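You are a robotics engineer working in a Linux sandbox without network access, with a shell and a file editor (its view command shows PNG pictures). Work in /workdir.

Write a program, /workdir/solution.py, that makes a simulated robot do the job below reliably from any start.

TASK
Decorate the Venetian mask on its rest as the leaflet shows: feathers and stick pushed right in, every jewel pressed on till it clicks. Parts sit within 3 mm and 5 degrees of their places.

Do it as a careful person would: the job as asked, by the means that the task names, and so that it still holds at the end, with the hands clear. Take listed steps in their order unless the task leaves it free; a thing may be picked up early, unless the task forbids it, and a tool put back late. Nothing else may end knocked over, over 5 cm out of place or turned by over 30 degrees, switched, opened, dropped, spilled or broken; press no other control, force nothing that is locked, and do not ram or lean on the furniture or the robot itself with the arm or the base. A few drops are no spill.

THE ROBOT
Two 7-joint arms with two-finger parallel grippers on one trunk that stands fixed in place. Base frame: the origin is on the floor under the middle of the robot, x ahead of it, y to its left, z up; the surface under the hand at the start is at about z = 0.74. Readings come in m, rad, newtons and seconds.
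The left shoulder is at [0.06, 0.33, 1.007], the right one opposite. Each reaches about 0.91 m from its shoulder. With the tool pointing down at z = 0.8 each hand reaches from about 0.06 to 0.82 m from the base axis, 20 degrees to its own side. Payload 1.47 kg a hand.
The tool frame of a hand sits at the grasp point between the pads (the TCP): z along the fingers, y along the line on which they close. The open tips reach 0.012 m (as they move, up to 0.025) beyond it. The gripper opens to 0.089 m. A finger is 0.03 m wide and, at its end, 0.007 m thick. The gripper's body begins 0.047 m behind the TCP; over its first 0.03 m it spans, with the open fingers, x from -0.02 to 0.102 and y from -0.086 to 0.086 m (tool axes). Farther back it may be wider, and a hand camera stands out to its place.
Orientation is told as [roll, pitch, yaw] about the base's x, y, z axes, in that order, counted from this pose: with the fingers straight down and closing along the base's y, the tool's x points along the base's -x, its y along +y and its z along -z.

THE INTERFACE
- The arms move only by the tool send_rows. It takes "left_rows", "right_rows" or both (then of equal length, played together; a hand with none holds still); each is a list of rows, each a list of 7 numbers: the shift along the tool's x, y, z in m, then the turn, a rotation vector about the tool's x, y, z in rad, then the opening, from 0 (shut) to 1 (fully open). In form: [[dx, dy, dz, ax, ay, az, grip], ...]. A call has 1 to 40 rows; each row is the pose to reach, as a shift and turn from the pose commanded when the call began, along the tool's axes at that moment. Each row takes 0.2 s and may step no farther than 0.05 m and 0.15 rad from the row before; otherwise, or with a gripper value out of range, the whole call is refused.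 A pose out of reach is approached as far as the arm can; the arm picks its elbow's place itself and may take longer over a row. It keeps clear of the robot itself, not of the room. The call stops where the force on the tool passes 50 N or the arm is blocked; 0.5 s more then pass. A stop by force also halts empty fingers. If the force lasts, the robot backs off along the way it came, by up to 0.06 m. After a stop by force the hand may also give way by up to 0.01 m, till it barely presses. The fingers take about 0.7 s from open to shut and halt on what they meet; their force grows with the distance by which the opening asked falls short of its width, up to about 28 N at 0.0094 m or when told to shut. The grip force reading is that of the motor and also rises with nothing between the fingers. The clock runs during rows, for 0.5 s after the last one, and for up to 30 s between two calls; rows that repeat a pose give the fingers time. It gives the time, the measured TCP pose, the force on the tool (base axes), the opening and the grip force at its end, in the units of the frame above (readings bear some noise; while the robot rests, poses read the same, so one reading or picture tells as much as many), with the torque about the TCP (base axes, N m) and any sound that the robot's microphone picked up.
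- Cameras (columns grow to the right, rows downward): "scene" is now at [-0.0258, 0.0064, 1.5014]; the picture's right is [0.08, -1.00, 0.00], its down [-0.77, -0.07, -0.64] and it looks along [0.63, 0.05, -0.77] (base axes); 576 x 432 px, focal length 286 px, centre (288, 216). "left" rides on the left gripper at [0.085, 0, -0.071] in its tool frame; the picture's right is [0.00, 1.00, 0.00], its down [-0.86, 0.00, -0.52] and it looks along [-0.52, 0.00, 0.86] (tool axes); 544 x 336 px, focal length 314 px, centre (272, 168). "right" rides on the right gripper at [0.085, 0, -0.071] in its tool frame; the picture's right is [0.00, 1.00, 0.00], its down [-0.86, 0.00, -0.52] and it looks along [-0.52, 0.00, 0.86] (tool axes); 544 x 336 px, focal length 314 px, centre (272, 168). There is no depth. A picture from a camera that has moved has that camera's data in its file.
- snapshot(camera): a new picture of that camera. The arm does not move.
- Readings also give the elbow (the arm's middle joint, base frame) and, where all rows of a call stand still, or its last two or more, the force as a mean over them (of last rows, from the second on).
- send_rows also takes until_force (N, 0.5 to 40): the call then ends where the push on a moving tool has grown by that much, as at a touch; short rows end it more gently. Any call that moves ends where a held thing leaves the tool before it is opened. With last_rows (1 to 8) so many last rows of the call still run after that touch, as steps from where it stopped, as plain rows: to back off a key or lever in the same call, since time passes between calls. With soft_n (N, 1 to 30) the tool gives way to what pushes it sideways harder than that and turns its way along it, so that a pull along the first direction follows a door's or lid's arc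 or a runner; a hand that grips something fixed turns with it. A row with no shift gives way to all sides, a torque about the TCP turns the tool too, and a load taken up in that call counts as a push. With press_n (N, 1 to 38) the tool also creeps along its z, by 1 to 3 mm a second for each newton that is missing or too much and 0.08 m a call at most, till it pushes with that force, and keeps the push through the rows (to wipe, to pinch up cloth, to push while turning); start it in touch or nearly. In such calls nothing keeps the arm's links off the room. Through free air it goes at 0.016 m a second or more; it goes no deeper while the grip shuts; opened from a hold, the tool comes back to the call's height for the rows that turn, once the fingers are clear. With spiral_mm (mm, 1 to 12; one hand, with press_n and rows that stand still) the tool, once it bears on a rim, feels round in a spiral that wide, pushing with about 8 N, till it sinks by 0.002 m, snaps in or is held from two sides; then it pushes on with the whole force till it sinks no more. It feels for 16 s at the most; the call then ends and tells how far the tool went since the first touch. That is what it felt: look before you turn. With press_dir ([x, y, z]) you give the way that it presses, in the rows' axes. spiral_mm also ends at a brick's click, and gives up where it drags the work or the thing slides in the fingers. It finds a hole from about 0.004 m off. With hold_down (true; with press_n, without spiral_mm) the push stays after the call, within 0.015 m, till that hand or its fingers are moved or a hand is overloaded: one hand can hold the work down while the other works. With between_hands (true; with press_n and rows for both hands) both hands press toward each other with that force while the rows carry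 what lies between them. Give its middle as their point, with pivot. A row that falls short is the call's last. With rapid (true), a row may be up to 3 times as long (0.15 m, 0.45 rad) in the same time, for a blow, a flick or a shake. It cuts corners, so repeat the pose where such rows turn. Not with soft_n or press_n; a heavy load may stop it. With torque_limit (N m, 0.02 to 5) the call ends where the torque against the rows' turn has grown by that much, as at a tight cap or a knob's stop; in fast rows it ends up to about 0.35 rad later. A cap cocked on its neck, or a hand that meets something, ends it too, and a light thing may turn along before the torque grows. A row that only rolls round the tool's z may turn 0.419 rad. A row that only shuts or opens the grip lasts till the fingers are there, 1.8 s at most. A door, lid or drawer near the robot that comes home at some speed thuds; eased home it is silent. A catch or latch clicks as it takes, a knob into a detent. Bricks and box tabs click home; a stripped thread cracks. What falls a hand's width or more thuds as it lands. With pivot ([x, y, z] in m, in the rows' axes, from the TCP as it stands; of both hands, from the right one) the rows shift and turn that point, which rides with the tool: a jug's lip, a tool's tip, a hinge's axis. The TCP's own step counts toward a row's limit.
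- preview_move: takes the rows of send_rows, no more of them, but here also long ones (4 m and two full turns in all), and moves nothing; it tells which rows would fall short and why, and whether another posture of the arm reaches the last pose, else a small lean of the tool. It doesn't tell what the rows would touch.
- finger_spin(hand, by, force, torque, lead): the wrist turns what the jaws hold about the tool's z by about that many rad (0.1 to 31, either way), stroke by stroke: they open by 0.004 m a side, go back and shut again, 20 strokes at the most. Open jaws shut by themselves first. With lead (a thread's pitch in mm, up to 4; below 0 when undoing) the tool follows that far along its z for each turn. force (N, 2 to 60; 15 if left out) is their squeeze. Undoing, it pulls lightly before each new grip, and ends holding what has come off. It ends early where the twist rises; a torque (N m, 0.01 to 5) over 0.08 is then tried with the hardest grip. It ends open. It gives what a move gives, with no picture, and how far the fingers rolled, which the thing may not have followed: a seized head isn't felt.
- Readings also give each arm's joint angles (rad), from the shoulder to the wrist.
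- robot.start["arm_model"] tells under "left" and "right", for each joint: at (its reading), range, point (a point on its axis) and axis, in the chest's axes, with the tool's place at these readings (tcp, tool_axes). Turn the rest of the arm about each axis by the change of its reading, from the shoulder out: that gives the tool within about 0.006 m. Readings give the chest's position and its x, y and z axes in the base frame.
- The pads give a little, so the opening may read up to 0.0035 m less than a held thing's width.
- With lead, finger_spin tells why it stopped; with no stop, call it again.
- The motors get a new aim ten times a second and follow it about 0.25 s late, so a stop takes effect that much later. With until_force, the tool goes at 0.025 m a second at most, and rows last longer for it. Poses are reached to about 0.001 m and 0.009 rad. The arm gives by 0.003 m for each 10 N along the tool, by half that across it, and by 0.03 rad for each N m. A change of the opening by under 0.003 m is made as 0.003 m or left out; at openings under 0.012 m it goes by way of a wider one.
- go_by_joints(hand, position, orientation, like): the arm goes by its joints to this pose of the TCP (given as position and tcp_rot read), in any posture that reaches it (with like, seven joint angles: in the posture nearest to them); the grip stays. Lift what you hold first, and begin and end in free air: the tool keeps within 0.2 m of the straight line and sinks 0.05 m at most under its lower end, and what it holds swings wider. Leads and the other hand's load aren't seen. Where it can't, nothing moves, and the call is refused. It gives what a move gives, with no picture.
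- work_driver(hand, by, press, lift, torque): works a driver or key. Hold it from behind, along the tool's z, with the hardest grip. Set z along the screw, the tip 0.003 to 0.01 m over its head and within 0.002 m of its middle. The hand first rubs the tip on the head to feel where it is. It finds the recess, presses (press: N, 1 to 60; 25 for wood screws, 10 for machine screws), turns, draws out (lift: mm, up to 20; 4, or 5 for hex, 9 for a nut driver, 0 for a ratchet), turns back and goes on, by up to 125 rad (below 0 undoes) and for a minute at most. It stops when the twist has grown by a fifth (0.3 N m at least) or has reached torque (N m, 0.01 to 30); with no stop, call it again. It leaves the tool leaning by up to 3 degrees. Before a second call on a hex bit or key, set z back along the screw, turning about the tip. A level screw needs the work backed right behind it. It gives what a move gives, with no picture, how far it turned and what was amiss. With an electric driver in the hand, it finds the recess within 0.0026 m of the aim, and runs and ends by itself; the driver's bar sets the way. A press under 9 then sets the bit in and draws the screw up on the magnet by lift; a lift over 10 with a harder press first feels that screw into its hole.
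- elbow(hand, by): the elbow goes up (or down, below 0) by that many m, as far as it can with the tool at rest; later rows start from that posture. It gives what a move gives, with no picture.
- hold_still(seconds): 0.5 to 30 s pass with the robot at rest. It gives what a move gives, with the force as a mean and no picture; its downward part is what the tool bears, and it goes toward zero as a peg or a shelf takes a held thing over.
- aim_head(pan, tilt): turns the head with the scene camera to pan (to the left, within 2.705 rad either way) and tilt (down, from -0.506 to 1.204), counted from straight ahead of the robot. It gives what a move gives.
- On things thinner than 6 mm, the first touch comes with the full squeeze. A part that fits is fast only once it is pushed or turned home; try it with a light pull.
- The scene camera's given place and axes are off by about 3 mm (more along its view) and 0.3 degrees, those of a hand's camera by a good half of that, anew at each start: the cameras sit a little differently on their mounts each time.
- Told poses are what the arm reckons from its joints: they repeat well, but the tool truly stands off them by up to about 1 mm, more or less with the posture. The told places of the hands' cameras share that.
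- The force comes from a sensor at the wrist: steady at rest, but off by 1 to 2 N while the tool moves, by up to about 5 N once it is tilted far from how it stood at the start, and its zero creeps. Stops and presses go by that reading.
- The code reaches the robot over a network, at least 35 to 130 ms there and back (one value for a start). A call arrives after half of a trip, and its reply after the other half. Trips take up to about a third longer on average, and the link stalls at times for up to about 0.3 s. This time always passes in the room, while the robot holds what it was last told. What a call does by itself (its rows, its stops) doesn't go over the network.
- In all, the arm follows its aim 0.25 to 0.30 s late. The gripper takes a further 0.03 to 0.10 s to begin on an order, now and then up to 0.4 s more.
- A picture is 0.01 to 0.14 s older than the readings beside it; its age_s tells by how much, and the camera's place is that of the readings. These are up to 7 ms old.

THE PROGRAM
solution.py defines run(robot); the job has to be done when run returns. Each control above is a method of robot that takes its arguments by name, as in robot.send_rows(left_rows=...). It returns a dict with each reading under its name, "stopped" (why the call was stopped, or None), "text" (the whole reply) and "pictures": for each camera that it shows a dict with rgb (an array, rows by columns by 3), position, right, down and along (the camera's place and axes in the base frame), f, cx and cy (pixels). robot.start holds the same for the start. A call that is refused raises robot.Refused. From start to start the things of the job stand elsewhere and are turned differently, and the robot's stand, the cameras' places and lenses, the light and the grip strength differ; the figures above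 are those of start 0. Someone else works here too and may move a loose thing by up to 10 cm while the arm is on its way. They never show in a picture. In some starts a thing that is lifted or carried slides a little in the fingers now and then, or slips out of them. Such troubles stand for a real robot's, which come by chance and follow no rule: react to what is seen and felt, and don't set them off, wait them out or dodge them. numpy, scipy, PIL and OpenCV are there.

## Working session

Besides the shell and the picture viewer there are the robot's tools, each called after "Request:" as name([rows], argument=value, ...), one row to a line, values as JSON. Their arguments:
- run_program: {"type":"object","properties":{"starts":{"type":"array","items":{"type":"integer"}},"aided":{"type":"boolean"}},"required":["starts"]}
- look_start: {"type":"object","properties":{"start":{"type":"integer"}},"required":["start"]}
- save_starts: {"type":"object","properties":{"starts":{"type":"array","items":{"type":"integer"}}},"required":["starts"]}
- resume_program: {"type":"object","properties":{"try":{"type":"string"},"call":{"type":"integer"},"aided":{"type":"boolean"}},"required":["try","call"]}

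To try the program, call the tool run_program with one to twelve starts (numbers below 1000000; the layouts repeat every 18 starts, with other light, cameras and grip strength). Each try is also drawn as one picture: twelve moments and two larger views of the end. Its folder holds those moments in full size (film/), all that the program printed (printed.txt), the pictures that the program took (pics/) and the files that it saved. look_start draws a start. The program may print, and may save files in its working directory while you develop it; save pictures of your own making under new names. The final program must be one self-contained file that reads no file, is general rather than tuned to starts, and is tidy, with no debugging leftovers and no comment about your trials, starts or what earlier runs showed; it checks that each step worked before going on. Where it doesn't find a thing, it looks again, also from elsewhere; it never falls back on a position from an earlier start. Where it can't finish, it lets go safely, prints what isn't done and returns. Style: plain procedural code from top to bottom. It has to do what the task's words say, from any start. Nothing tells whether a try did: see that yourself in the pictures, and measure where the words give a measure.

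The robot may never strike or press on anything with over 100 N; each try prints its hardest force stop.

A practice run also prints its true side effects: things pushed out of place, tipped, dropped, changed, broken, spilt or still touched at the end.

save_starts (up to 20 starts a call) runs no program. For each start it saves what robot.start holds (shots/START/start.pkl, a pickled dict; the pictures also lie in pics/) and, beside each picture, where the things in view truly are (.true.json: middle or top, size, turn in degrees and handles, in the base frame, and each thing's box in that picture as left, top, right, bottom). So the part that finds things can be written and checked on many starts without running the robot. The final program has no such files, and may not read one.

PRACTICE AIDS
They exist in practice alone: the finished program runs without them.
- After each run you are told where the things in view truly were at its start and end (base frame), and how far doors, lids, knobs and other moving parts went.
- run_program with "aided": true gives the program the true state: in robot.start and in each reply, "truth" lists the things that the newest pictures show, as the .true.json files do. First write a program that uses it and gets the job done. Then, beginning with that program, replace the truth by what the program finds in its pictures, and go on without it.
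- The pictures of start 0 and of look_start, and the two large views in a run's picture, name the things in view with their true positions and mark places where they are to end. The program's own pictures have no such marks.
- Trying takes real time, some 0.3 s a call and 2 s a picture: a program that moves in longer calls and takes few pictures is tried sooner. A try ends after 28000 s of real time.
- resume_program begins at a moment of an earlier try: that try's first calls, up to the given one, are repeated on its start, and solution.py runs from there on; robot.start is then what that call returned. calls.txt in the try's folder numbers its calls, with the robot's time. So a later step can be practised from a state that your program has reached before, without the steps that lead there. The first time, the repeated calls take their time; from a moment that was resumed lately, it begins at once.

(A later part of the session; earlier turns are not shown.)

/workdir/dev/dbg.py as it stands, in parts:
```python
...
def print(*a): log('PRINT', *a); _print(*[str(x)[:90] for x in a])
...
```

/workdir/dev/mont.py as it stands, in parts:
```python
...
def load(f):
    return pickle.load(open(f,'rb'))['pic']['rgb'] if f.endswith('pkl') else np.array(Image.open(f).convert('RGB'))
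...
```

Request:
run_program(starts=[366,367,368,369,370,371,372,373,374,375,376,377])

```text
start 366: the program ran to its end; ended at 1031 s after 552 calls; force stops 0; side effects: none; picture: runs/051_start366/film.png
truly, at the start (base frame, m): lilac crown middle [0.613, 0.36, 0.761], turned -90.0 degrees; pink petal middle [0.616, 0.228, 0.761], turned -90.0 degrees; left yellow brow middle [0.494, 0.365, 0.761], turned -90.0 degrees; left pink frill middle [0.516, 0.235, 0.761], turned -90.0 degrees; right yellow brow middle [0.478, -0.305, 0.761], turned -90.0 degrees; right pink frill middle [0.476, -0.175, 0.761], turned -90.0 degrees; purple feather middle [0.656, -0.248, 0.765], turned 180.0 degrees; orange feather middle [0.602, -0.305, 0.765], turned 180.0 degrees; teal feather middle [0.548, -0.248, 0.765], turned 180.0 degrees; gold stick middle [0.383, -0.281, 0.765], turned 180.0 degrees; red jewel middle [0.413, 0.092, 0.758], turned -90.0 degrees; green jewel middle [0.413, 0.137, 0.757], turned -90.0 degrees; blue jewel middle [0.413, 0.182, 0.757], turned -90.0 degrees; blue jewel middle [0.378, 0.174, 0.757], turned 86.0 degrees; blue jewel middle [0.395, 0.239, 0.757], turned 102.0 degrees; teal jewel middle [0.405, 0.374, 0.757], turned -69.0 degrees
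truly, at the end (base frame, m): lilac crown middle [0.57, 0.031, 0.779], turned -90.0 degrees; pink petal middle [0.555, 0.031, 0.783], turned -90.0 degrees; left yellow brow middle [0.531, 0.098, 0.779], turned -90.0 degrees; left pink frill middle [0.487, 0.13, 0.779], turned -90.0 degrees; right yellow brow middle [0.53, -0.036, 0.779], turned -90.0 degrees; right pink frill middle [0.485, -0.069, 0.779], turned -90.0 degrees; purple feather middle [0.629, 0.109, 0.763], turned -56.0 degrees; orange feather middle [0.653, 0.032, 0.763], turned -89.0 degrees; teal feather middle [0.629, -0.047, 0.763], turned -123.0 degrees; gold stick middle [0.424, -0.102, 0.762], turned 122.0 degrees; red tape gun middle [0.537, -0.736, 0.769], turned 10.0 degrees; brown carton left bottom flap middle [0.458, -0.91, 0.748], turned to 0.0 degrees (shut 90.0, open 0.0); folded teal t-shirt middle [0.663, -0.505, 0.771], turned -89.0 degrees
truly, parts that move: brown carton left bottom flap turns from 90 (shut) to 0 (open) degrees: 0 at the start, 0 to 0 on the way, 0 at the end
The mask is decorated.

start 367: the program ran to its end; ended at 1521 s after 860 calls; force stops 0; side effects: none; picture: runs/051_start367/film.png
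truly, at the start (base frame, m): lilac crown middle [0.663, 0.36, 0.761], turned -90.0 degrees; pink petal middle [0.666, 0.228, 0.761], turned -90.0 degrees; left yellow brow middle [0.544, 0.365, 0.761], turned -90.0 degrees; left pink frill middle [0.566, 0.235, 0.761], turned -90.0 degrees; right yellow brow middle [0.528, -0.305, 0.761], turned -90.0 degrees; right pink frill middle [0.526, -0.175, 0.761], turned -90.0 degrees; purple feather middle [0.706, -0.248, 0.765], turned 180.0 degrees; orange feather middle [0.652, -0.305, 0.765], turned 180.0 degrees; teal feather middle [0.598, -0.248, 0.765], turned 180.0 degrees; gold stick middle [0.433, -0.281, 0.765], turned -180.0 degrees; red jewel middle [0.446, 0.054, 0.758], turned -111.0 degrees; white pearl stud middle [0.375, -0.017, 0.747], turned 1.0 degrees; green jewel middle [0.463, 0.137, 0.757], turned -90.0 degrees; green jewel middle [0.39, 0.149, 0.757], turned 50.0 degrees; blue jewel middle [0.463, 0.182, 0.757], turned -90.0 degrees; blue jewel middle [0.375, 0.186, 0.746], turned 21.0 degrees
truly, at the end (base frame, m): lilac crown middle [0.62, 0.03, 0.779], turned -90.0 degrees; pink petal middle [0.604, 0.031, 0.783], turned -90.0 degrees; left yellow brow middle [0.58, 0.098, 0.779], turned -90.0 degrees; left pink frill middle [0.536, 0.13, 0.779], turned -91.0 degrees; right yellow brow middle [0.58, -0.037, 0.779], turned -90.0 degrees; right pink frill middle [0.535, -0.069, 0.779], turned -91.0 degrees; purple feather middle [0.678, 0.108, 0.763], turned -56.0 degrees; orange feather middle [0.702, 0.03, 0.763], turned -90.0 degrees; teal feather middle [0.678, -0.048, 0.763], turned -124.0 degrees; gold stick middle [0.473, -0.103, 0.762], turned 122.0 degrees; red tape gun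 middle [0.587, -0.736, 0.769], turned 10.0 degrees
left brow: it slipped out of the fingers
left brow: the fingers came down on something
left brow: the left hand met something
left brow: the left hand met something
left brow: it had to be laid straight first
right inner brow: it slipped out of the fingers
left inner brow: a jewel is not where it was set down
left inner brow: it slipped out of the fingers
left cheek: it slipped out of the fingers
The mask is decorated.

start 368: the program ran to its end; ended at 1028 s after 538 calls; force stops 0; side effects: none; picture: runs/051_start368/film.png
truly, at the start (base frame, m): lilac crown middle [0.613, 0.36, 0.761], turned -90.0 degrees; pink petal middle [0.616, 0.228, 0.761], turned -90.0 degrees; left yellow brow middle [0.494, 0.365, 0.761], turned -90.0 degrees; left pink frill middle [0.516, 0.235, 0.761], turned -90.0 degrees; right yellow brow middle [0.478, -0.305, 0.761], turned -90.0 degrees; right pink frill middle [0.476, -0.175, 0.761], turned -90.0 degrees; purple feather middle [0.656, -0.248, 0.765], turned -180.0 degrees; orange feather middle [0.602, -0.305, 0.765], turned -180.0 degrees; teal feather middle [0.548, -0.248, 0.765], turned -180.0 degrees; gold stick middle [0.383, -0.281, 0.765], turned -180.0 degrees; red jewel middle [0.413, 0.092, 0.758], turned -90.0 degrees; white pearl stud middle [0.382, 0.038, 0.758], turned -109.0 degrees; green jewel middle [0.413, 0.137, 0.757], turned -90.0 degrees; green jewel middle [0.372, 0.114, 0.757], turned -102.0 degrees; blue jewel middle [0.413, 0.182, 0.757], turned -90.0 degrees; blue jewel middle [0.368, 0.182, 0.757], turned -90.0 degrees
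truly, at the end (base frame, m): lilac crown middle [0.569, 0.03, 0.779], turned -90.0 degrees; pink petal middle [0.554, 0.031, 0.783], turned -90.0 degrees; left yellow brow middle [0.53, 0.098, 0.779], turned -90.0 degrees; left pink frill middle [0.485, 0.13, 0.779], turned -89.0 degrees; right yellow brow middle [0.529, -0.037, 0.779], turned -90.0 degrees; right pink frill middle [0.485, -0.069, 0.779], turned -91.0 degrees; purple feather middle [0.628, 0.108, 0.763], turned -56.0 degrees; orange feather middle [0.652, 0.03, 0.763], turned -90.0 degrees; teal feather middle [0.627, -0.048, 0.763], turned -125.0 degrees; gold stick middle [0.422, -0.102, 0.762], turned 121.0 degrees; red jewel middle [0.545, 0.03, 0.793], turned -92.0 degrees; red tape gun middle [0.537, -0.736, 0.769], turned 10.0 degrees; brown carton left bottom flap middle [0.458, -0.91, 0.748], turned to 0.0 degrees (shut 90.0, open 0.0); folded teal t-shirt middle [0.663, -0.504, 0.771], turned -89.0 degrees
truly, parts that move: brown carton left bottom flap turns from 90 (shut) to 0 (open) degrees: 0 at the start, 0 to 0 on the way, 0 at the end
The mask is decorated.

start 369: the program ran to its end; ended at 1162 s after 610 calls; force stops 0; side effects: none; picture: runs/051_start369/film.png
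truly, at the start (base frame, m): lilac crown middle [0.563, 0.41, 0.761], turned -90.0 degrees; pink petal middle [0.566, 0.278, 0.761], turned -90.0 degrees; left yellow brow middle [0.444, 0.415, 0.761], turned -90.0 degrees; left pink frill middle [0.466, 0.285, 0.761], turned -90.0 degrees; right yellow brow middle [0.428, -0.255, 0.761], turned -90.0 degrees; right pink frill middle [0.426, -0.125, 0.761], turned -90.0 degrees; purple feather middle [0.606, -0.198, 0.765], turned -180.0 degrees; orange feather middle [0.552, -0.255, 0.765], turned -180.0 degrees; teal feather middle [0.498, -0.198, 0.765], turned -180.0 degrees; gold stick middle [0.333, -0.231, 0.765], turned -180.0 degrees; red jewel middle [0.336, 0.141, 0.758], turned -29.0 degrees; green jewel middle [0.365, 0.205, 0.757], turned -93.0 degrees; blue jewel middle [0.333, 0.246, 0.757], turned 11.0 degrees; blue jewel middle [0.375, 0.297, 0.757], turned -43.0 degrees; teal jewel middle [0.376, 0.374, 0.757], turned -49.0 degrees; card mask middle [0.477, 0.08, 0.774], turned -90.0 degrees
truly, at the end (base frame, m): lilac crown middle [0.52, 0.081, 0.779], turned -90.0 degrees; pink petal middle [0.505, 0.081, 0.783], turned -90.0 degrees; left yellow brow middle [0.481, 0.149, 0.779], turned -91.0 degrees; left pink frill middle [0.436, 0.18, 0.779], turned -91.0 degrees; right yellow brow middle [0.48, 0.014, 0.779], turned -90.0 degrees; right pink frill middle [0.436, -0.018, 0.779], turned -90.0 degrees; purple feather middle [0.579, 0.158, 0.763], turned -57.0 degrees; orange feather middle [0.603, 0.081, 0.763], turned -90.0 degrees; teal feather middle [0.578, 0.003, 0.763], turned -124.0 degrees; gold stick middle [0.374, -0.052, 0.762], turned 122.0 degrees; red tape gun middle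 [0.487, -0.686, 0.769], turned 10.0 degrees; brown carton left bottom flap middle [0.408, -0.86, 0.748], turned to 0.0 degrees (shut 90.0, open 0.0); brown carton front bottom flap middle [0.405, -0.895, 0.742], turned to 0.0 degrees (shut 90.0, open 0.0); brown carton left wall middle [0.493, -0.86, 0.748], turned to 2.0 degrees (shut 90.0, open 0.0); folded teal t-shirt middle [0.613, -0.454, 0.771], turned -89.0 degrees; folded teal t-shirt middle [0.623, -0.45, 0.75], turned -91.0 degrees
truly, parts that move: brown carton left bottom flap turns from 90 (shut) to 0 (open) degrees: 0 at the start, 0 to 0 on the way, 0 at the end; brown carton front bottom flap turns from 90 (shut) to 0 (open) degrees: 0 at the start, 0 to 0 on the way, 0 at the end; brown carton left wall turns from 90 (shut) to 0 (open) degrees: 2 at the start, 2 to 2 on the way, 2 at the end
The mask is decorated.

start 370: the program ran to its end; ended at 1071 s after 560 calls; force stops 0; side effects: none; picture: runs/051_start370/film.png
truly, at the start (base frame, m): lilac crown middle [0.663, 0.26, 0.761], turned -90.0 degrees; pink petal middle [0.666, 0.128, 0.761], turned -90.0 degrees; left yellow brow middle [0.544, 0.265, 0.761], turned -90.0 degrees; left pink frill middle [0.566, 0.135, 0.761], turned -90.0 degrees; right yellow brow middle [0.528, -0.405, 0.761], turned -90.0 degrees; right pink frill middle [0.526, -0.275, 0.761], turned -90.0 degrees; purple feather middle [0.706, -0.348, 0.765], turned -180.0 degrees; orange feather middle [0.652, -0.405, 0.765], turned -180.0 degrees; teal feather middle [0.598, -0.348, 0.765], turned -180.0 degrees; gold stick middle [0.433, -0.381, 0.765], turned -180.0 degrees; red jewel middle [0.463, -0.008, 0.758], turned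 -90.0 degrees; white pearl stud middle [0.368, 0.211, 0.747], turned 100.0 degrees; green jewel middle [0.463, 0.037, 0.757], turned -90.0 degrees; green jewel middle [0.418, 0.037, 0.757], turned -90.0 degrees; blue jewel middle [0.463, 0.082, 0.757], turned -90.0 degrees; blue jewel middle [0.402, 0.109, 0.757], turned -58.0 degrees
truly, at the end (base frame, m): lilac crown middle [0.619, -0.069, 0.779], turned -90.0 degrees; pink petal middle [0.605, -0.07, 0.783], turned -90.0 degrees; left yellow brow middle [0.58, -0.003, 0.779], turned -90.0 degrees; left pink frill middle [0.535, 0.03, 0.779], turned -89.0 degrees; right yellow brow middle [0.58, -0.137, 0.779], turned -90.0 degrees; right pink frill middle [0.535, -0.17, 0.779], turned -90.0 degrees; purple feather middle [0.679, 0.008, 0.763], turned -57.0 degrees; orange feather middle [0.702, -0.07, 0.763], turned -90.0 degrees; teal feather middle [0.679, -0.146, 0.763], turned -123.0 degrees; gold stick middle [0.473, -0.203, 0.762], turned 122.0 degrees; blue jewel middle [0.6, 0.021, 0.788], turned -118.0 degrees
stick: it was not found
The mask is decorated.

start 371: the program ran to its end; ended at 1045 s after 579 calls; force stops 0; side effects: none; picture: runs/051_start371/film.png
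truly, at the start (base frame, m): lilac crown middle [0.613, 0.26, 0.761], turned -90.0 degrees; pink petal middle [0.616, 0.128, 0.761], turned -90.0 degrees; left yellow brow middle [0.494, 0.265, 0.761], turned -90.0 degrees; left pink frill middle [0.516, 0.135, 0.761], turned -90.0 degrees; right yellow brow middle [0.478, -0.405, 0.761], turned -90.0 degrees; right pink frill middle [0.476, -0.275, 0.761], turned -90.0 degrees; purple feather middle [0.656, -0.348, 0.765], turned -180.0 degrees; orange feather middle [0.602, -0.405, 0.765], turned -180.0 degrees; teal feather middle [0.548, -0.348, 0.765], turned -180.0 degrees; gold stick middle [0.383, -0.381, 0.765], turned -180.0 degrees; red jewel middle [0.418, -0.042, 0.758], turned 56.0 degrees; white pearl stud middle [0.383, -0.069, 0.758], turned 19.0 degrees; green jewel middle [0.413, 0.037, 0.757], turned -90.0 degrees; blue jewel middle [0.413, 0.082, 0.757], turned -90.0 degrees; blue jewel middle [0.368, 0.082, 0.757], turned -90.0 degrees; blue jewel middle [0.444, 0.148, 0.757], turned -33.0 degrees
truly, at the end (base frame, m): lilac crown middle [0.569, -0.069, 0.779], turned -90.0 degrees; pink petal middle [0.555, -0.069, 0.783], turned -90.0 degrees; left yellow brow middle [0.531, -0.002, 0.779], turned -90.0 degrees; left pink frill middle [0.485, 0.03, 0.779], turned -90.0 degrees; right yellow brow middle [0.531, -0.137, 0.779], turned -90.0 degrees; right pink frill middle [0.486, -0.169, 0.779], turned -90.0 degrees; purple feather middle [0.628, 0.008, 0.763], turned -56.0 degrees; orange feather middle [0.652, -0.07, 0.763], turned -90.0 degrees; teal feather middle [0.628, -0.147, 0.763], turned -123.0 degrees; gold stick middle [0.424, -0.203, 0.762], turned 122.0 degrees;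 red tape gun middle [0.537, -0.836, 0.769], turned 10.0 degrees; folded teal t-shirt middle [0.663, -0.604, 0.771], turned -89.0 degrees; folded teal t-shirt middle [0.673, -0.6, 0.75], turned -91.0 degrees
left brow: it does not lie flat on the mask
The mask is decorated.

start 372: the program ran to its end; ended at 945 s after 507 calls; force stops 0; side effects: none; picture: runs/051_start372/film.png
truly, at the start (base frame, m): lilac crown middle [0.613, 0.31, 0.761], turned -90.0 degrees; pink petal middle [0.616, 0.178, 0.761], turned -90.0 degrees; left yellow brow middle [0.494, 0.315, 0.761], turned -90.0 degrees; left pink frill middle [0.516, 0.185, 0.761], turned -90.0 degrees; right yellow brow middle [0.478, -0.355, 0.761], turned -90.0 degrees; right pink frill middle [0.476, -0.225, 0.761], turned -90.0 degrees; purple feather middle [0.656, -0.298, 0.765], turned -180.0 degrees; orange feather middle [0.602, -0.355, 0.765], turned -180.0 degrees; teal feather middle [0.548, -0.298, 0.765], turned -180.0 degrees; gold stick middle [0.383, -0.331, 0.765], turned -180.0 degrees; red jewel middle [0.391, 0.003, 0.758], turned 121.0 degrees; white pearl stud middle [0.35, -0.191, 0.758], turned -32.0 degrees; green jewel middle [0.391, 0.09, 0.757], turned -14.0 degrees; green jewel middle [0.31, 0.071, 0.746], turned 167.0 degrees; blue jewel middle [0.413, 0.132, 0.757], turned -90.0 degrees; blue jewel middle [0.323, 0.116, 0.746], turned -177.0 degrees
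truly, at the end (base frame, m): lilac crown middle [0.569, -0.02, 0.779], turned -90.0 degrees; pink petal middle [0.554, -0.019, 0.783], turned -90.0 degrees; left yellow brow middle [0.53, 0.048, 0.779], turned -90.0 degrees; left pink frill middle [0.485, 0.08, 0.779], turned -90.0 degrees; right yellow brow middle [0.53, -0.087, 0.779], turned -90.0 degrees; right pink frill middle [0.485, -0.119, 0.779], turned -91.0 degrees; purple feather middle [0.628, 0.058, 0.763], turned -56.0 degrees; orange feather middle [0.652, -0.02, 0.763], turned -90.0 degrees; teal feather middle [0.628, -0.098, 0.763], turned -125.0 degrees; gold stick middle [0.423, -0.152, 0.762], turned 121.0 degrees; red jewel middle [0.546, -0.02, 0.793], turned 121.0 degrees; blue jewel middle [0.55, 0.071, 0.788], turned 124.0 degrees; red tape gun middle [0.537, -0.786, 0.769], turned 10.0 degrees; folded teal t-shirt middle [0.663, -0.554, 0.771], turned -89.0 degrees
The mask is decorated.

start 373: the program ran to its end; ended at 1234 s after 632 calls; force stops 0; side effects: none; picture: runs/051_start373/film.png
truly, at the start (base frame, m): lilac crown middle [0.563, 0.41, 0.761], turned -90.0 degrees; pink petal middle [0.566, 0.278, 0.761], turned -90.0 degrees; left yellow brow middle [0.444, 0.415, 0.761], turned -90.0 degrees; left pink frill middle [0.466, 0.285, 0.761], turned -90.0 degrees; right yellow brow middle [0.428, -0.255, 0.761], turned -90.0 degrees; right pink frill middle [0.426, -0.125, 0.761], turned -90.0 degrees; purple feather middle [0.606, -0.198, 0.765], turned 180.0 degrees; orange feather middle [0.552, -0.255, 0.765], turned 180.0 degrees; teal feather middle [0.498, -0.198, 0.765], turned 180.0 degrees; gold stick middle [0.333, -0.231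, 0.765], turned -180.0 degrees; red jewel middle [0.363, 0.142, 0.758], turned -90.0 degrees; green jewel middle [0.363, 0.187, 0.757], turned -90.0 degrees; blue jewel middle [0.363, 0.232, 0.757], turned -90.0 degrees; blue jewel middle [0.399, 0.295, 0.757], turned 70.0 degrees; teal jewel middle [0.375, 0.341, 0.757], turned 146.0 degrees; card mask middle [0.477, 0.08, 0.774], turned -90.0 degrees
truly, at the end (base frame, m): lilac crown middle [0.52, 0.08, 0.779], turned -90.0 degrees; pink petal middle [0.504, 0.081, 0.783], turned -90.0 degrees; left yellow brow middle [0.48, 0.147, 0.779], turned -90.0 degrees; left pink frill middle [0.436, 0.18, 0.779], turned -90.0 degrees; right yellow brow middle [0.48, 0.013, 0.779], turned -90.0 degrees; right pink frill middle [0.435, -0.019, 0.779], turned -91.0 degrees; purple feather middle [0.578, 0.158, 0.763], turned -56.0 degrees; orange feather middle [0.602, 0.08, 0.763], turned -90.0 degrees; teal feather middle [0.578, 0.002, 0.763], turned -125.0 degrees; gold stick middle [0.373, -0.053, 0.762], turned 122.0 degrees; red tape gun middle [0.487, -0.686, 0.769], turned 10.0 degrees; brown carton left bottom flap middle [0.408, -0.86, 0.748], turned to 0.0 degrees (shut 90.0, open 0.0); brown carton front bottom flap middle [0.404, -0.895, 0.742], turned to 0.0 degrees (shut 90.0, open 0.0); brown carton left wall middle [0.493, -0.86, 0.748], turned to 2.0 degrees (shut 90.0, open 0.0); folded teal t-shirt middle [0.613, -0.455, 0.771], turned -89.0 degrees; folded teal t-shirt middle [0.623, -0.451, 0.75], turned -91.0 degrees
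truly, parts that move: brown carton left bottom flap turns from 90 (shut) to 0 (open) degrees: 0 at the start, 0 to 0 on the way, 0 at the end; brown carton front bottom flap turns from 90 (shut) to 0 (open) degrees: 0 at the start, 0 to 0 on the way, 0 at the end; brown carton left wall turns from 90 (shut) to 0 (open) degrees: 2 at the start, 2 to 2 on the way, 2 at the end
crown: it slipped out of the fingers
right inner brow: it slipped out of the fingers
The mask is decorated.

start 374: the program ran to its end; ended at 1301 s after 687 calls; force stops 0; side effects: none; picture: runs/051_start374/film.png
truly, at the start (base frame, m): lilac crown middle [0.563, 0.41, 0.761], turned -90.0 degrees; pink petal middle [0.566, 0.278, 0.761], turned -90.0 degrees; left yellow brow middle [0.444, 0.415, 0.761], turned -90.0 degrees; left pink frill middle [0.466, 0.285, 0.761], turned -90.0 degrees; right yellow brow middle [0.428, -0.255, 0.761], turned -90.0 degrees; right pink frill middle [0.426, -0.125, 0.761], turned -90.0 degrees; purple feather middle [0.606, -0.198, 0.765], turned 180.0 degrees; orange feather middle [0.552, -0.255, 0.765], turned 180.0 degrees; teal feather middle [0.498, -0.198, 0.765], turned 180.0 degrees; gold stick middle [0.333, -0.231, 0.765], turned -180.0 degrees; red jewel middle [0.343, 0.13, 0.758], turned 126.0 degrees; green jewel middle [0.363, 0.187, 0.757], turned -90.0 degrees; green jewel middle [0.318, 0.187, 0.757], turned -90.0 degrees; blue jewel middle [0.363, 0.232, 0.757], turned -90.0 degrees; blue jewel middle [0.318, 0.232, 0.757], turned -90.0 degrees; blue jewel middle [0.377, 0.311, 0.757], turned -96.0 degrees
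truly, at the end (base frame, m): lilac crown middle [0.52, 0.081, 0.779], turned -90.0 degrees; pink petal middle [0.505, 0.081, 0.783], turned -90.0 degrees; left yellow brow middle [0.481, 0.149, 0.779], turned -90.0 degrees; left pink frill middle [0.436, 0.18, 0.779], turned -87.0 degrees; right yellow brow middle [0.48, 0.014, 0.779], turned -90.0 degrees; right pink frill middle [0.436, -0.019, 0.779], turned -91.0 degrees; purple feather middle [0.579, 0.158, 0.763], turned -57.0 degrees; orange feather middle [0.605, 0.08, 0.763], turned -91.0 degrees; teal feather middle [0.578, 0.002, 0.763], turned -125.0 degrees; gold stick middle [0.374, -0.052, 0.762], turned 121.0 degrees; red jewel middle [0.496, 0.081, 0.793], turned 125.0 degrees; red tape gun middle [0.487, -0.686, 0.769], turned 10.0 degrees; brown carton left bottom flap middle [0.408, -0.86, 0.748], turned to 0.0 degrees (shut 90.0, open 0.0); brown carton front bottom flap middle [0.404, -0.895, 0.742], turned to 0.0 degrees (shut 90.0, open 0.0); brown carton left wall middle [0.493, -0.86, 0.748], turned to 2.0 degrees (shut 90.0, open 0.0); folded teal t-shirt middle [0.613, -0.455, 0.771], turned -89.0 degrees
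truly, parts that move: brown carton left bottom flap turns from 90 (shut) to 0 (open) degrees: 0 at the start, 0 to 0 on the way, 0 at the end; brown carton front bottom flap turns from 90 (shut) to 0 (open) degrees: 0 at the start, 0 to 0 on the way, 0 at the end; brown carton left wall turns from 90 (shut) to 0 (open) degrees: 2 at the start, 2 to 2 on the way, 2 at the end
right brow: it does not lie flat on the mask
right brow: the grip missed
right brow: it slipped out of the fingers
right brow: the fingers came down on something
right brow: it had to be laid straight first
The mask is decorated.

start 375: the program ran to its end; ended at 1013 s after 534 calls; force stops 0; side effects: none; picture: runs/051_start375/film.png
truly, at the start (base frame, m): lilac crown middle [0.563, 0.31, 0.761], turned -90.0 degrees; pink petal middle [0.566, 0.178, 0.761], turned -90.0 degrees; left yellow brow middle [0.444, 0.315, 0.761], turned -90.0 degrees; left pink frill middle [0.466, 0.185, 0.761], turned -90.0 degrees; right yellow brow middle [0.428, -0.355, 0.761], turned -90.0 degrees; right pink frill middle [0.426, -0.225, 0.761], turned -90.0 degrees; purple feather middle [0.606, -0.298, 0.765], turned -180.0 degrees; orange feather middle [0.552, -0.355, 0.765], turned -180.0 degrees; teal feather middle [0.498, -0.298, 0.765], turned -180.0 degrees; gold stick middle [0.333, -0.331, 0.765], turned -180.0 degrees; red jewel middle [0.354, 0.018, 0.758], turned -63.0 degrees; white pearl stud middle [0.323, -0.119, 0.758], turned 66.0 degrees; green jewel middle [0.363, 0.087, 0.757], turned -90.0 degrees; blue jewel middle [0.363, 0.132, 0.757], turned -90.0 degrees; blue jewel middle [0.292, 0.122, 0.757], turned 96.0 degrees; blue jewel middle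 [0.363, 0.177, 0.757], turned -90.0 degrees
truly, at the end (base frame, m): lilac crown middle [0.52, -0.019, 0.779], turned -90.0 degrees; pink petal middle [0.505, -0.019, 0.783], turned -90.0 degrees; left yellow brow middle [0.481, 0.049, 0.779], turned -90.0 degrees; left pink frill middle [0.436, 0.081, 0.779], turned -88.0 degrees; right yellow brow middle [0.481, -0.086, 0.779], turned -90.0 degrees; right pink frill middle [0.436, -0.118, 0.779], turned -92.0 degrees; purple feather middle [0.579, 0.059, 0.763], turned -56.0 degrees; orange feather middle [0.603, -0.018, 0.763], turned -89.0 degrees; teal feather middle [0.579, -0.097, 0.763], turned -123.0 degrees; gold stick middle [0.374, -0.152, 0.762], turned 122.0 degrees; blue jewel middle [0.501, 0.072, 0.788], turned 39.0 degrees; red tape gun middle [0.487, -0.786, 0.769], turned 10.0 degrees; folded teal t-shirt middle [0.613, -0.554, 0.771], turned -89.0 degrees; folded teal t-shirt middle [0.623, -0.55, 0.75], turned -91.0 degrees
The mask is decorated.

start 376: the program ran to its end; ended at 957 s after 517 calls; force stops 0; side effects: none; picture: runs/051_start376/film.png
truly, at the start (base frame, m): lilac crown middle [0.513, 0.26, 0.761], turned -90.0 degrees; pink petal middle [0.516, 0.128, 0.761], turned -90.0 degrees; left yellow brow middle [0.394, 0.265, 0.761], turned -90.0 degrees; left pink frill middle [0.416, 0.135, 0.761], turned -90.0 degrees; right yellow brow middle [0.378, -0.405, 0.761], turned -90.0 degrees; right pink frill middle [0.376, -0.275, 0.761], turned -90.0 degrees; purple feather middle [0.556, -0.348, 0.765], turned -180.0 degrees; orange feather middle [0.502, -0.405, 0.765], turned -180.0 degrees; teal feather middle [0.448, -0.348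, 0.765], turned -180.0 degrees; gold stick middle [0.283, -0.381, 0.765], turned -180.0 degrees; red jewel middle [0.313, -0.008, 0.758], turned -90.0 degrees; teal jewel middle [0.346, 0.163, 0.757], turned -91.0 degrees; card mask middle [0.427, -0.07, 0.774], turned -90.0 degrees; mask work board middle [0.408, -0.07, 0.758], turned -90.0 degrees; mask leaflet middle [0.73, -0.121, 0.873], turned -89.0 degrees
truly, at the end (base frame, m): lilac crown middle [0.469, -0.069, 0.779], turned -90.0 degrees; pink petal middle [0.454, -0.069, 0.783], turned -90.0 degrees; left yellow brow middle [0.43, -0.002, 0.779], turned -90.0 degrees; left pink frill middle [0.384, 0.03, 0.779], turned -88.0 degrees; right yellow brow middle [0.43, -0.137, 0.779], turned -90.0 degrees; right pink frill middle [0.385, -0.169, 0.779], turned -90.0 degrees; purple feather middle [0.527, 0.009, 0.763], turned -56.0 degrees; orange feather middle [0.552, -0.069, 0.763], turned -89.0 degrees; teal feather middle [0.528, -0.147, 0.763], turned -124.0 degrees; gold stick middle [0.323, -0.202, 0.762], turned 122.0 degrees; folded teal t-shirt middle [0.563, -0.604, 0.771], turned -89.0 degrees; red tape gun middle [0.437, -0.836, 0.769], turned 10.0 degrees; folded teal t-shirt middle [0.573, -0.6, 0.75], turned -91.0 degrees
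The mask is decorated.

start 377: the program ran to its end; ended at 1060 s after 590 calls; force stops 0; side effects: none; picture: runs/051_start377/film.png
truly, at the start (base frame, m): lilac crown middle [0.613, 0.36, 0.761], turned -90.0 degrees; pink petal middle [0.616, 0.228, 0.761], turned -90.0 degrees; left yellow brow middle [0.494, 0.365, 0.761], turned -90.0 degrees; left pink frill middle [0.516, 0.235, 0.761], turned -90.0 degrees; right yellow brow middle [0.478, -0.305, 0.761], turned -90.0 degrees; right pink frill middle [0.476, -0.175, 0.761], turned -90.0 degrees; purple feather middle [0.656, -0.248, 0.765], turned -180.0 degrees; orange feather middle [0.602, -0.305, 0.765], turned -180.0 degrees; teal feather middle [0.548, -0.248, 0.765], turned -180.0 degrees; gold stick middle [0.383, -0.281, 0.765], turned -180.0 degrees; red jewel middle [0.413, 0.092, 0.758], turned -90.0 degrees; green jewel middle [0.4, 0.143, 0.757], turned -16.0 degrees; blue jewel middle [0.413, 0.182, 0.757], turned -90.0 degrees; blue jewel middle [0.379, 0.175, 0.757], turned 28.0 degrees; blue jewel middle [0.413, 0.227, 0.757], turned -90.0 degrees; teal jewel middle [0.411, 0.293, 0.757], turned 66.0 degrees
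truly, at the end (base frame, m): lilac crown middle [0.569, 0.03, 0.779], turned -90.0 degrees; pink petal middle [0.554, 0.03, 0.783], turned -89.0 degrees; left yellow brow middle [0.53, 0.098, 0.779], turned -90.0 degrees; left pink frill middle [0.485, 0.13, 0.779], turned -90.0 degrees; right yellow brow middle [0.53, -0.037, 0.779], turned -89.0 degrees; right pink frill middle [0.485, -0.069, 0.779], turned -89.0 degrees; purple feather middle [0.628, 0.109, 0.763], turned -55.0 degrees; orange feather middle [0.652, 0.03, 0.763], turned -90.0 degrees; teal feather middle [0.628, -0.047, 0.763], turned -124.0 degrees; gold stick middle [0.423, -0.103, 0.762], turned 122.0 degrees; red jewel middle [0.546, 0.03, 0.793], turned -90.0 degrees; red tape gun middle [0.537, -0.736, 0.769], turned 10.0 degrees; brown carton left bottom flap middle [0.458, -0.91, 0.748], turned to 0.0 degrees (shut 90.0, open 0.0); folded teal t-shirt middle [0.663, -0.504, 0.771], turned -89.0 degrees
truly, parts that move: brown carton left bottom flap turns from 90 (shut) to 0 (open) degrees: 0 at the start, 0 to 0 on the way, 0 at the end
The mask is decorated.
```

```bash
cd /workdir/dev; cat c77.py; cat c83.py; cat fin.py
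```

```text
from fin import *
RUN=sys.argv[1]; rows=[]; H=96
for s in map(int,sys.argv[2:]):
    fload(RUN,s)
    ns=[n for n in sorted(PIC) if PIC[n][0]!='scene'][::-1][:60]; vs={n:FV(n) for n in ns}; row=[]
    for p in JEWELS:
        top=apply(state['mask'],PEGS[p]+UP*.002); im=np.zeros((H,H,3),np.uint8)
        for n in ns:
            v=vs[n]; u=project(v,top)
            if ((u>10)&(u<(534,326))).all() and v['clear'][int(u[1]),int(u[0])]>.99:
                c=sample(v['rgb'],jewel_patch(v,top)['pixels']); im=cv2.resize(np.clip(c*215/np.percentile(v['rgb'],99),0,255).astype(np.uint8),(H,H),interpolation=cv2.INTER_CUBIC)
                cv2.putText(im,str(n),(2,10),0,.35,(0,0,0)); break
        row.append(im)
    e=cv2.imread(sorted(glob.glob(f'/workdir/runs/{RUN}_start{s}/film/*.png'))[-1])[...,::-1]
    sc=[k for k in PIC if PIC[k][0]=='scene'][-1]; u=project(FV(sc),state['mask'][:3,3]); u=((u-(288,216))*400/432+(320,200)).astype(int)
    c=cv2.resize(np.clip(e[u[1]-26:u[1]+22,u[0]-46:u[0]+46]*1.4,0,255).astype(np.uint8),None,fx=2,fy=2,interpolation=cv2.INTER_CUBIC)
    cv2.putText(c,str(s),(2,12),0,.45,(255,255,0))
    rows.append(np.hstack(row+[c]))
save(np.vstack(rows))
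from fin import *
RUN=sys.argv[1]; ims=[]
for s in map(int,sys.argv[2:]):
    fload(RUN,s)
    e=cv2.imread(sorted(glob.glob(f'/workdir/runs/{RUN}_start{s}/film/*.png'))[-1])[...,::-1]
    sc=[k for k in PIC if PIC[k][0]=='scene'][-1]; u=project(FV(sc),state['mask'][:3,3]); u=((u-(288,216))*400/432+(320,200)).astype(int)
    c=cv2.resize(np.clip(e[u[1]-36:u[1]+30,u[0]-50:u[0]+50]*1.25,0,255).astype(np.uint8),None,fx=4,fy=4,interpolation=cv2.INTER_CUBIC)
    cv2.putText(c,str(s),(2,14),0,.5,(255,255,0)); ims.append(c)
sheet(ims,4)
# offline harness for final-build runs (told camera poses only): F=fload(run,start); FV(i)
from off import *
import off, json
PIC={}
def fload(run,s):
    D=f'/workdir/runs/{run}_start{s}'; PIC.clear()
    for f in sorted(glob.glob(D+'/pics/*.json')):
        n,c=os.path.basename(f)[:-5].split('_'); PIC[int(n)]=(c,f,json.load(open(f)))
    load('025_start94'); state['mask']=state['board']=pose((*TRUE[s%18],.777)); state['safe z']=.835; state['attempt']=0
    state['done']=list(SOCKETS)+list(FLATS)
    state['work']=SHAPES['mask']+[(FLATS[f][0],FLATS[f][3]*CARD,CARD,FLATS[f][1],[]) for f in FLATS]
def camT(j):
    T=pose(j['position']); T[:3,:3]=Rotation.from_matrix(np.c_[j['right'],j['down'],j['along']]).as_matrix(); return T
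def FV(n,opening=WIDE):
    c,f,j=PIC[n]; state['robot'].d={'pic':dict(j,rgb=cv2.imread(f[:-4]+'png')[...,::-1])}
    if c!='scene': arms[c].update(at=camT(j)@inv(MOUNT),opening=opening,mount=MOUNT)
    return picture(c)
def wb():
    for h in arms:
        n=min(k for k in PIC if k and PIC[k][0]==h); balance_white(FV(n),state['mask'])
def flist(a,b):
    o=[]
    for n in sorted(PIC):
        c,f,j=PIC[n]
        if a<=n<=b:
            T=inv(state['board'])@camT(j)@inv(MOUNT); o.append(f'{n}S' if c=='scene' else f"{n}{c[0]}({T[0,3]*1e3:.0f},{T[1,3]*1e3:.0f},{T[2,3]*1e3:.0f})")
    print(' '.join(o))
def fshow(ns,cols=3,gain=1.25):
    ims=[]
    for n in ns:
        n=max(k for k in PIC if k<=n); im=np.clip(FV(n)['rgb']*gain,0,255).astype(np.uint8)[:336,:544].copy(); cv2.putText(im,str(n),(5,15),0,.5,(255,255,0)); ims.append(im)
    sheet(ims,cols)
```

```bash
cd /workdir/dev; python3 c77.py 051 366 367 368 369 370 371 372 373 374 375 376 377; ls -la ../pics/a.png
```

```text
-rw-r--r-- 1 agent agent 1602803 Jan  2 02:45 ../pics/a.png
```

View /workdir/pics/a.png

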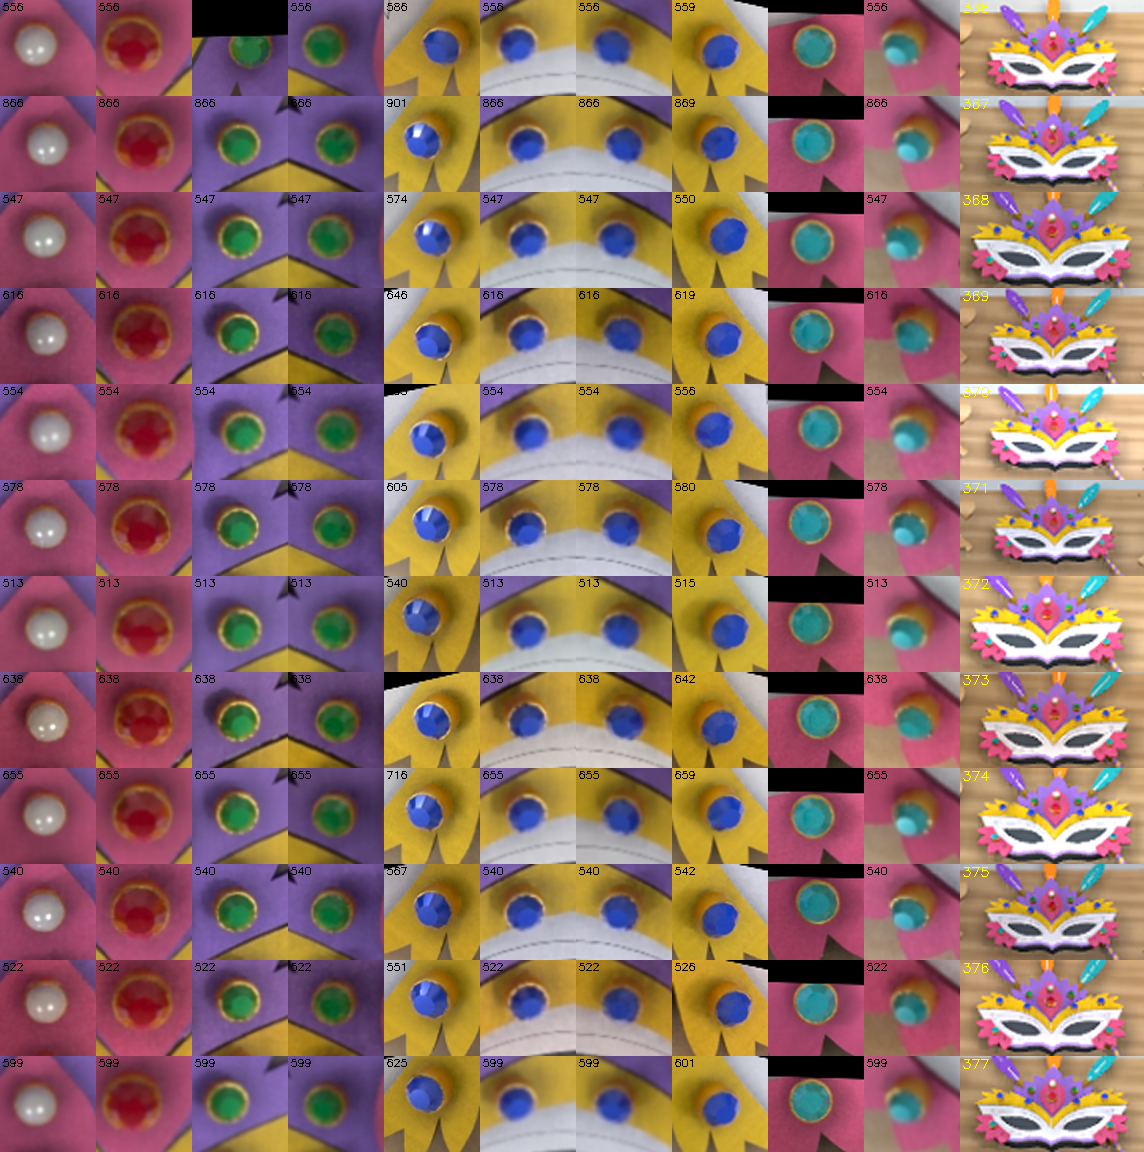

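```bash
cd /workdir/dev; sed -n '1,3p' ../runs/051_start374/calls.txt | cut -c1-200; tail -75 ../runs/051_start374/calls.txt | cut -c1-150; python3 - <<'E'
import json
j=json.load(open('/workdir/shots/0/pics/000_scene.true.json'))
print(str(j)[:900])
E
```

```text
1 4.2 s send_rows
2 8.9 s send_rows
3 10.1 s aim_head
613 1135.2 s send_rows
614 1138.0 s send_rows
615 1139.9 s send_rows
616 1141.5 s send_rows
617 1142.7 s send_rows
618 1144.9 s send_rows
619 1146.3 s send_rows
620 1146.4 s snapshot
621 1150.7 s send_rows
622 1159.3 s send_rows
623 1160.5 s send_rows
624 1160.6 s snapshot
625 1169.3 s send_rows
626 1172.3 s send_rows
627 1174.7 s send_rows
628 1177.5 s send_rows
629 1179.2 s send_rows
630 1180.7 s send_rows
631 1181.9 s send_rows
632 1184.1 s send_rows
633 1185.5 s send_rows
634 1185.6 s snapshot
635 1194.3 s send_rows
636 1197.5 s send_rows
637 1199.9 s send_rows
638 1202.7 s send_rows
639 1204.5 s send_rows
640 1205.8 s send_rows
641 1207.0 s send_rows
642 1209.3 s send_rows
643 1210.7 s send_rows
644 1210.7 s snapshot
645 1219.4 s send_rows
646 1222.6 s send_rows
647 1225.0 s send_rows
648 1227.9 s send_rows
649 1229.3 s send_rows
650 1230.8 s send_rows
651 1232.0 s send_rows
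652 1234.2 s send_rows
653 1235.6 s send_rows
654 1235.7 s snapshot
655 1240.6 s send_rows
656 1246.6 s send_rows
657 1246.7 s snapshot
658 1247.8 s send_rows
659 1250.2 s send_rows
660 1252.8 s send_rows
661 1254.6 s send_rows
662 1256.2 s send_rows
663 1257.4 s send_rows
664 1259.6 s send_rows
665 1261.0 s send_rows
666 1261.1 s snapshot
667 1262.2 s send_rows
668 1264.6 s send_rows
669 1267.4 s send_rows
670 1269.4 s send_rows
671 1271.1 s send_rows
672 1272.3 s send_rows
673 1274.5 s send_rows
674 1276.0 s send_rows
675 1276.0 s snapshot
676 1280.9 s send_rows
677 1281.0 s snapshot
678 1282.8 s send_rows
679 1285.2 s send_rows
680 1287.8 s send_rows
681 1289.3 s send_rows
682 1291.8 s send_rows
683 1293.0 s send_rows
684 1295.2 s send_rows
685 1296.8 s send_rows
686 1296.9 s snapshot
687 1301.4 s send_rows
{'time_s': 0.0, 'things': [{'name': 'lilac crown', 'centre': [0.563, 0.46, 0.761], 'size': [0.14, 0.119, 0.004], 'yaw': -90.0, 'tilt': 0, 'foot_top_z': [0.759, 0.763], 'box': [149, 198, 190, 226]}, {'name': 'pink petal', 'centre': [0.566, 0.328, 0.761], 'size': [0.046, 0.081, 0.004], 'yaw': -90.0, 'tilt': 0, 'foot_top_z': [0.759, 0.763], 'box': [200, 204, 215, 223]}, {'name': 'left yellow brow', 'centre': [0.444, 0.465, 0.761], 'size': [0.133, 0.085, 0.004], 'yaw': -90.0, 'tilt': 0, 'foot_top_z': [0.759, 0.763], 'box': [135, 229, 173, 253]}, {'name': 'left pink frill', 'centre': [0.466, 0.335, 0.761], 'size': [0.063, 0.061, 0.004], 'yaw': -90.0, 'tilt': 0, 'foot_top_z': [0.759, 0.763], 'box': [188, 229, 206, 246]}, {'name': 'right yellow brow', 'centre': [0.428, -0.205, 0.761], 'size': [0.133, 0.085, 0.004], 'yaw': -90.0, 'tilt': 0, 'foot_top_z': [0.759, 0.763], 'box': [350, 249, 394, 27
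```

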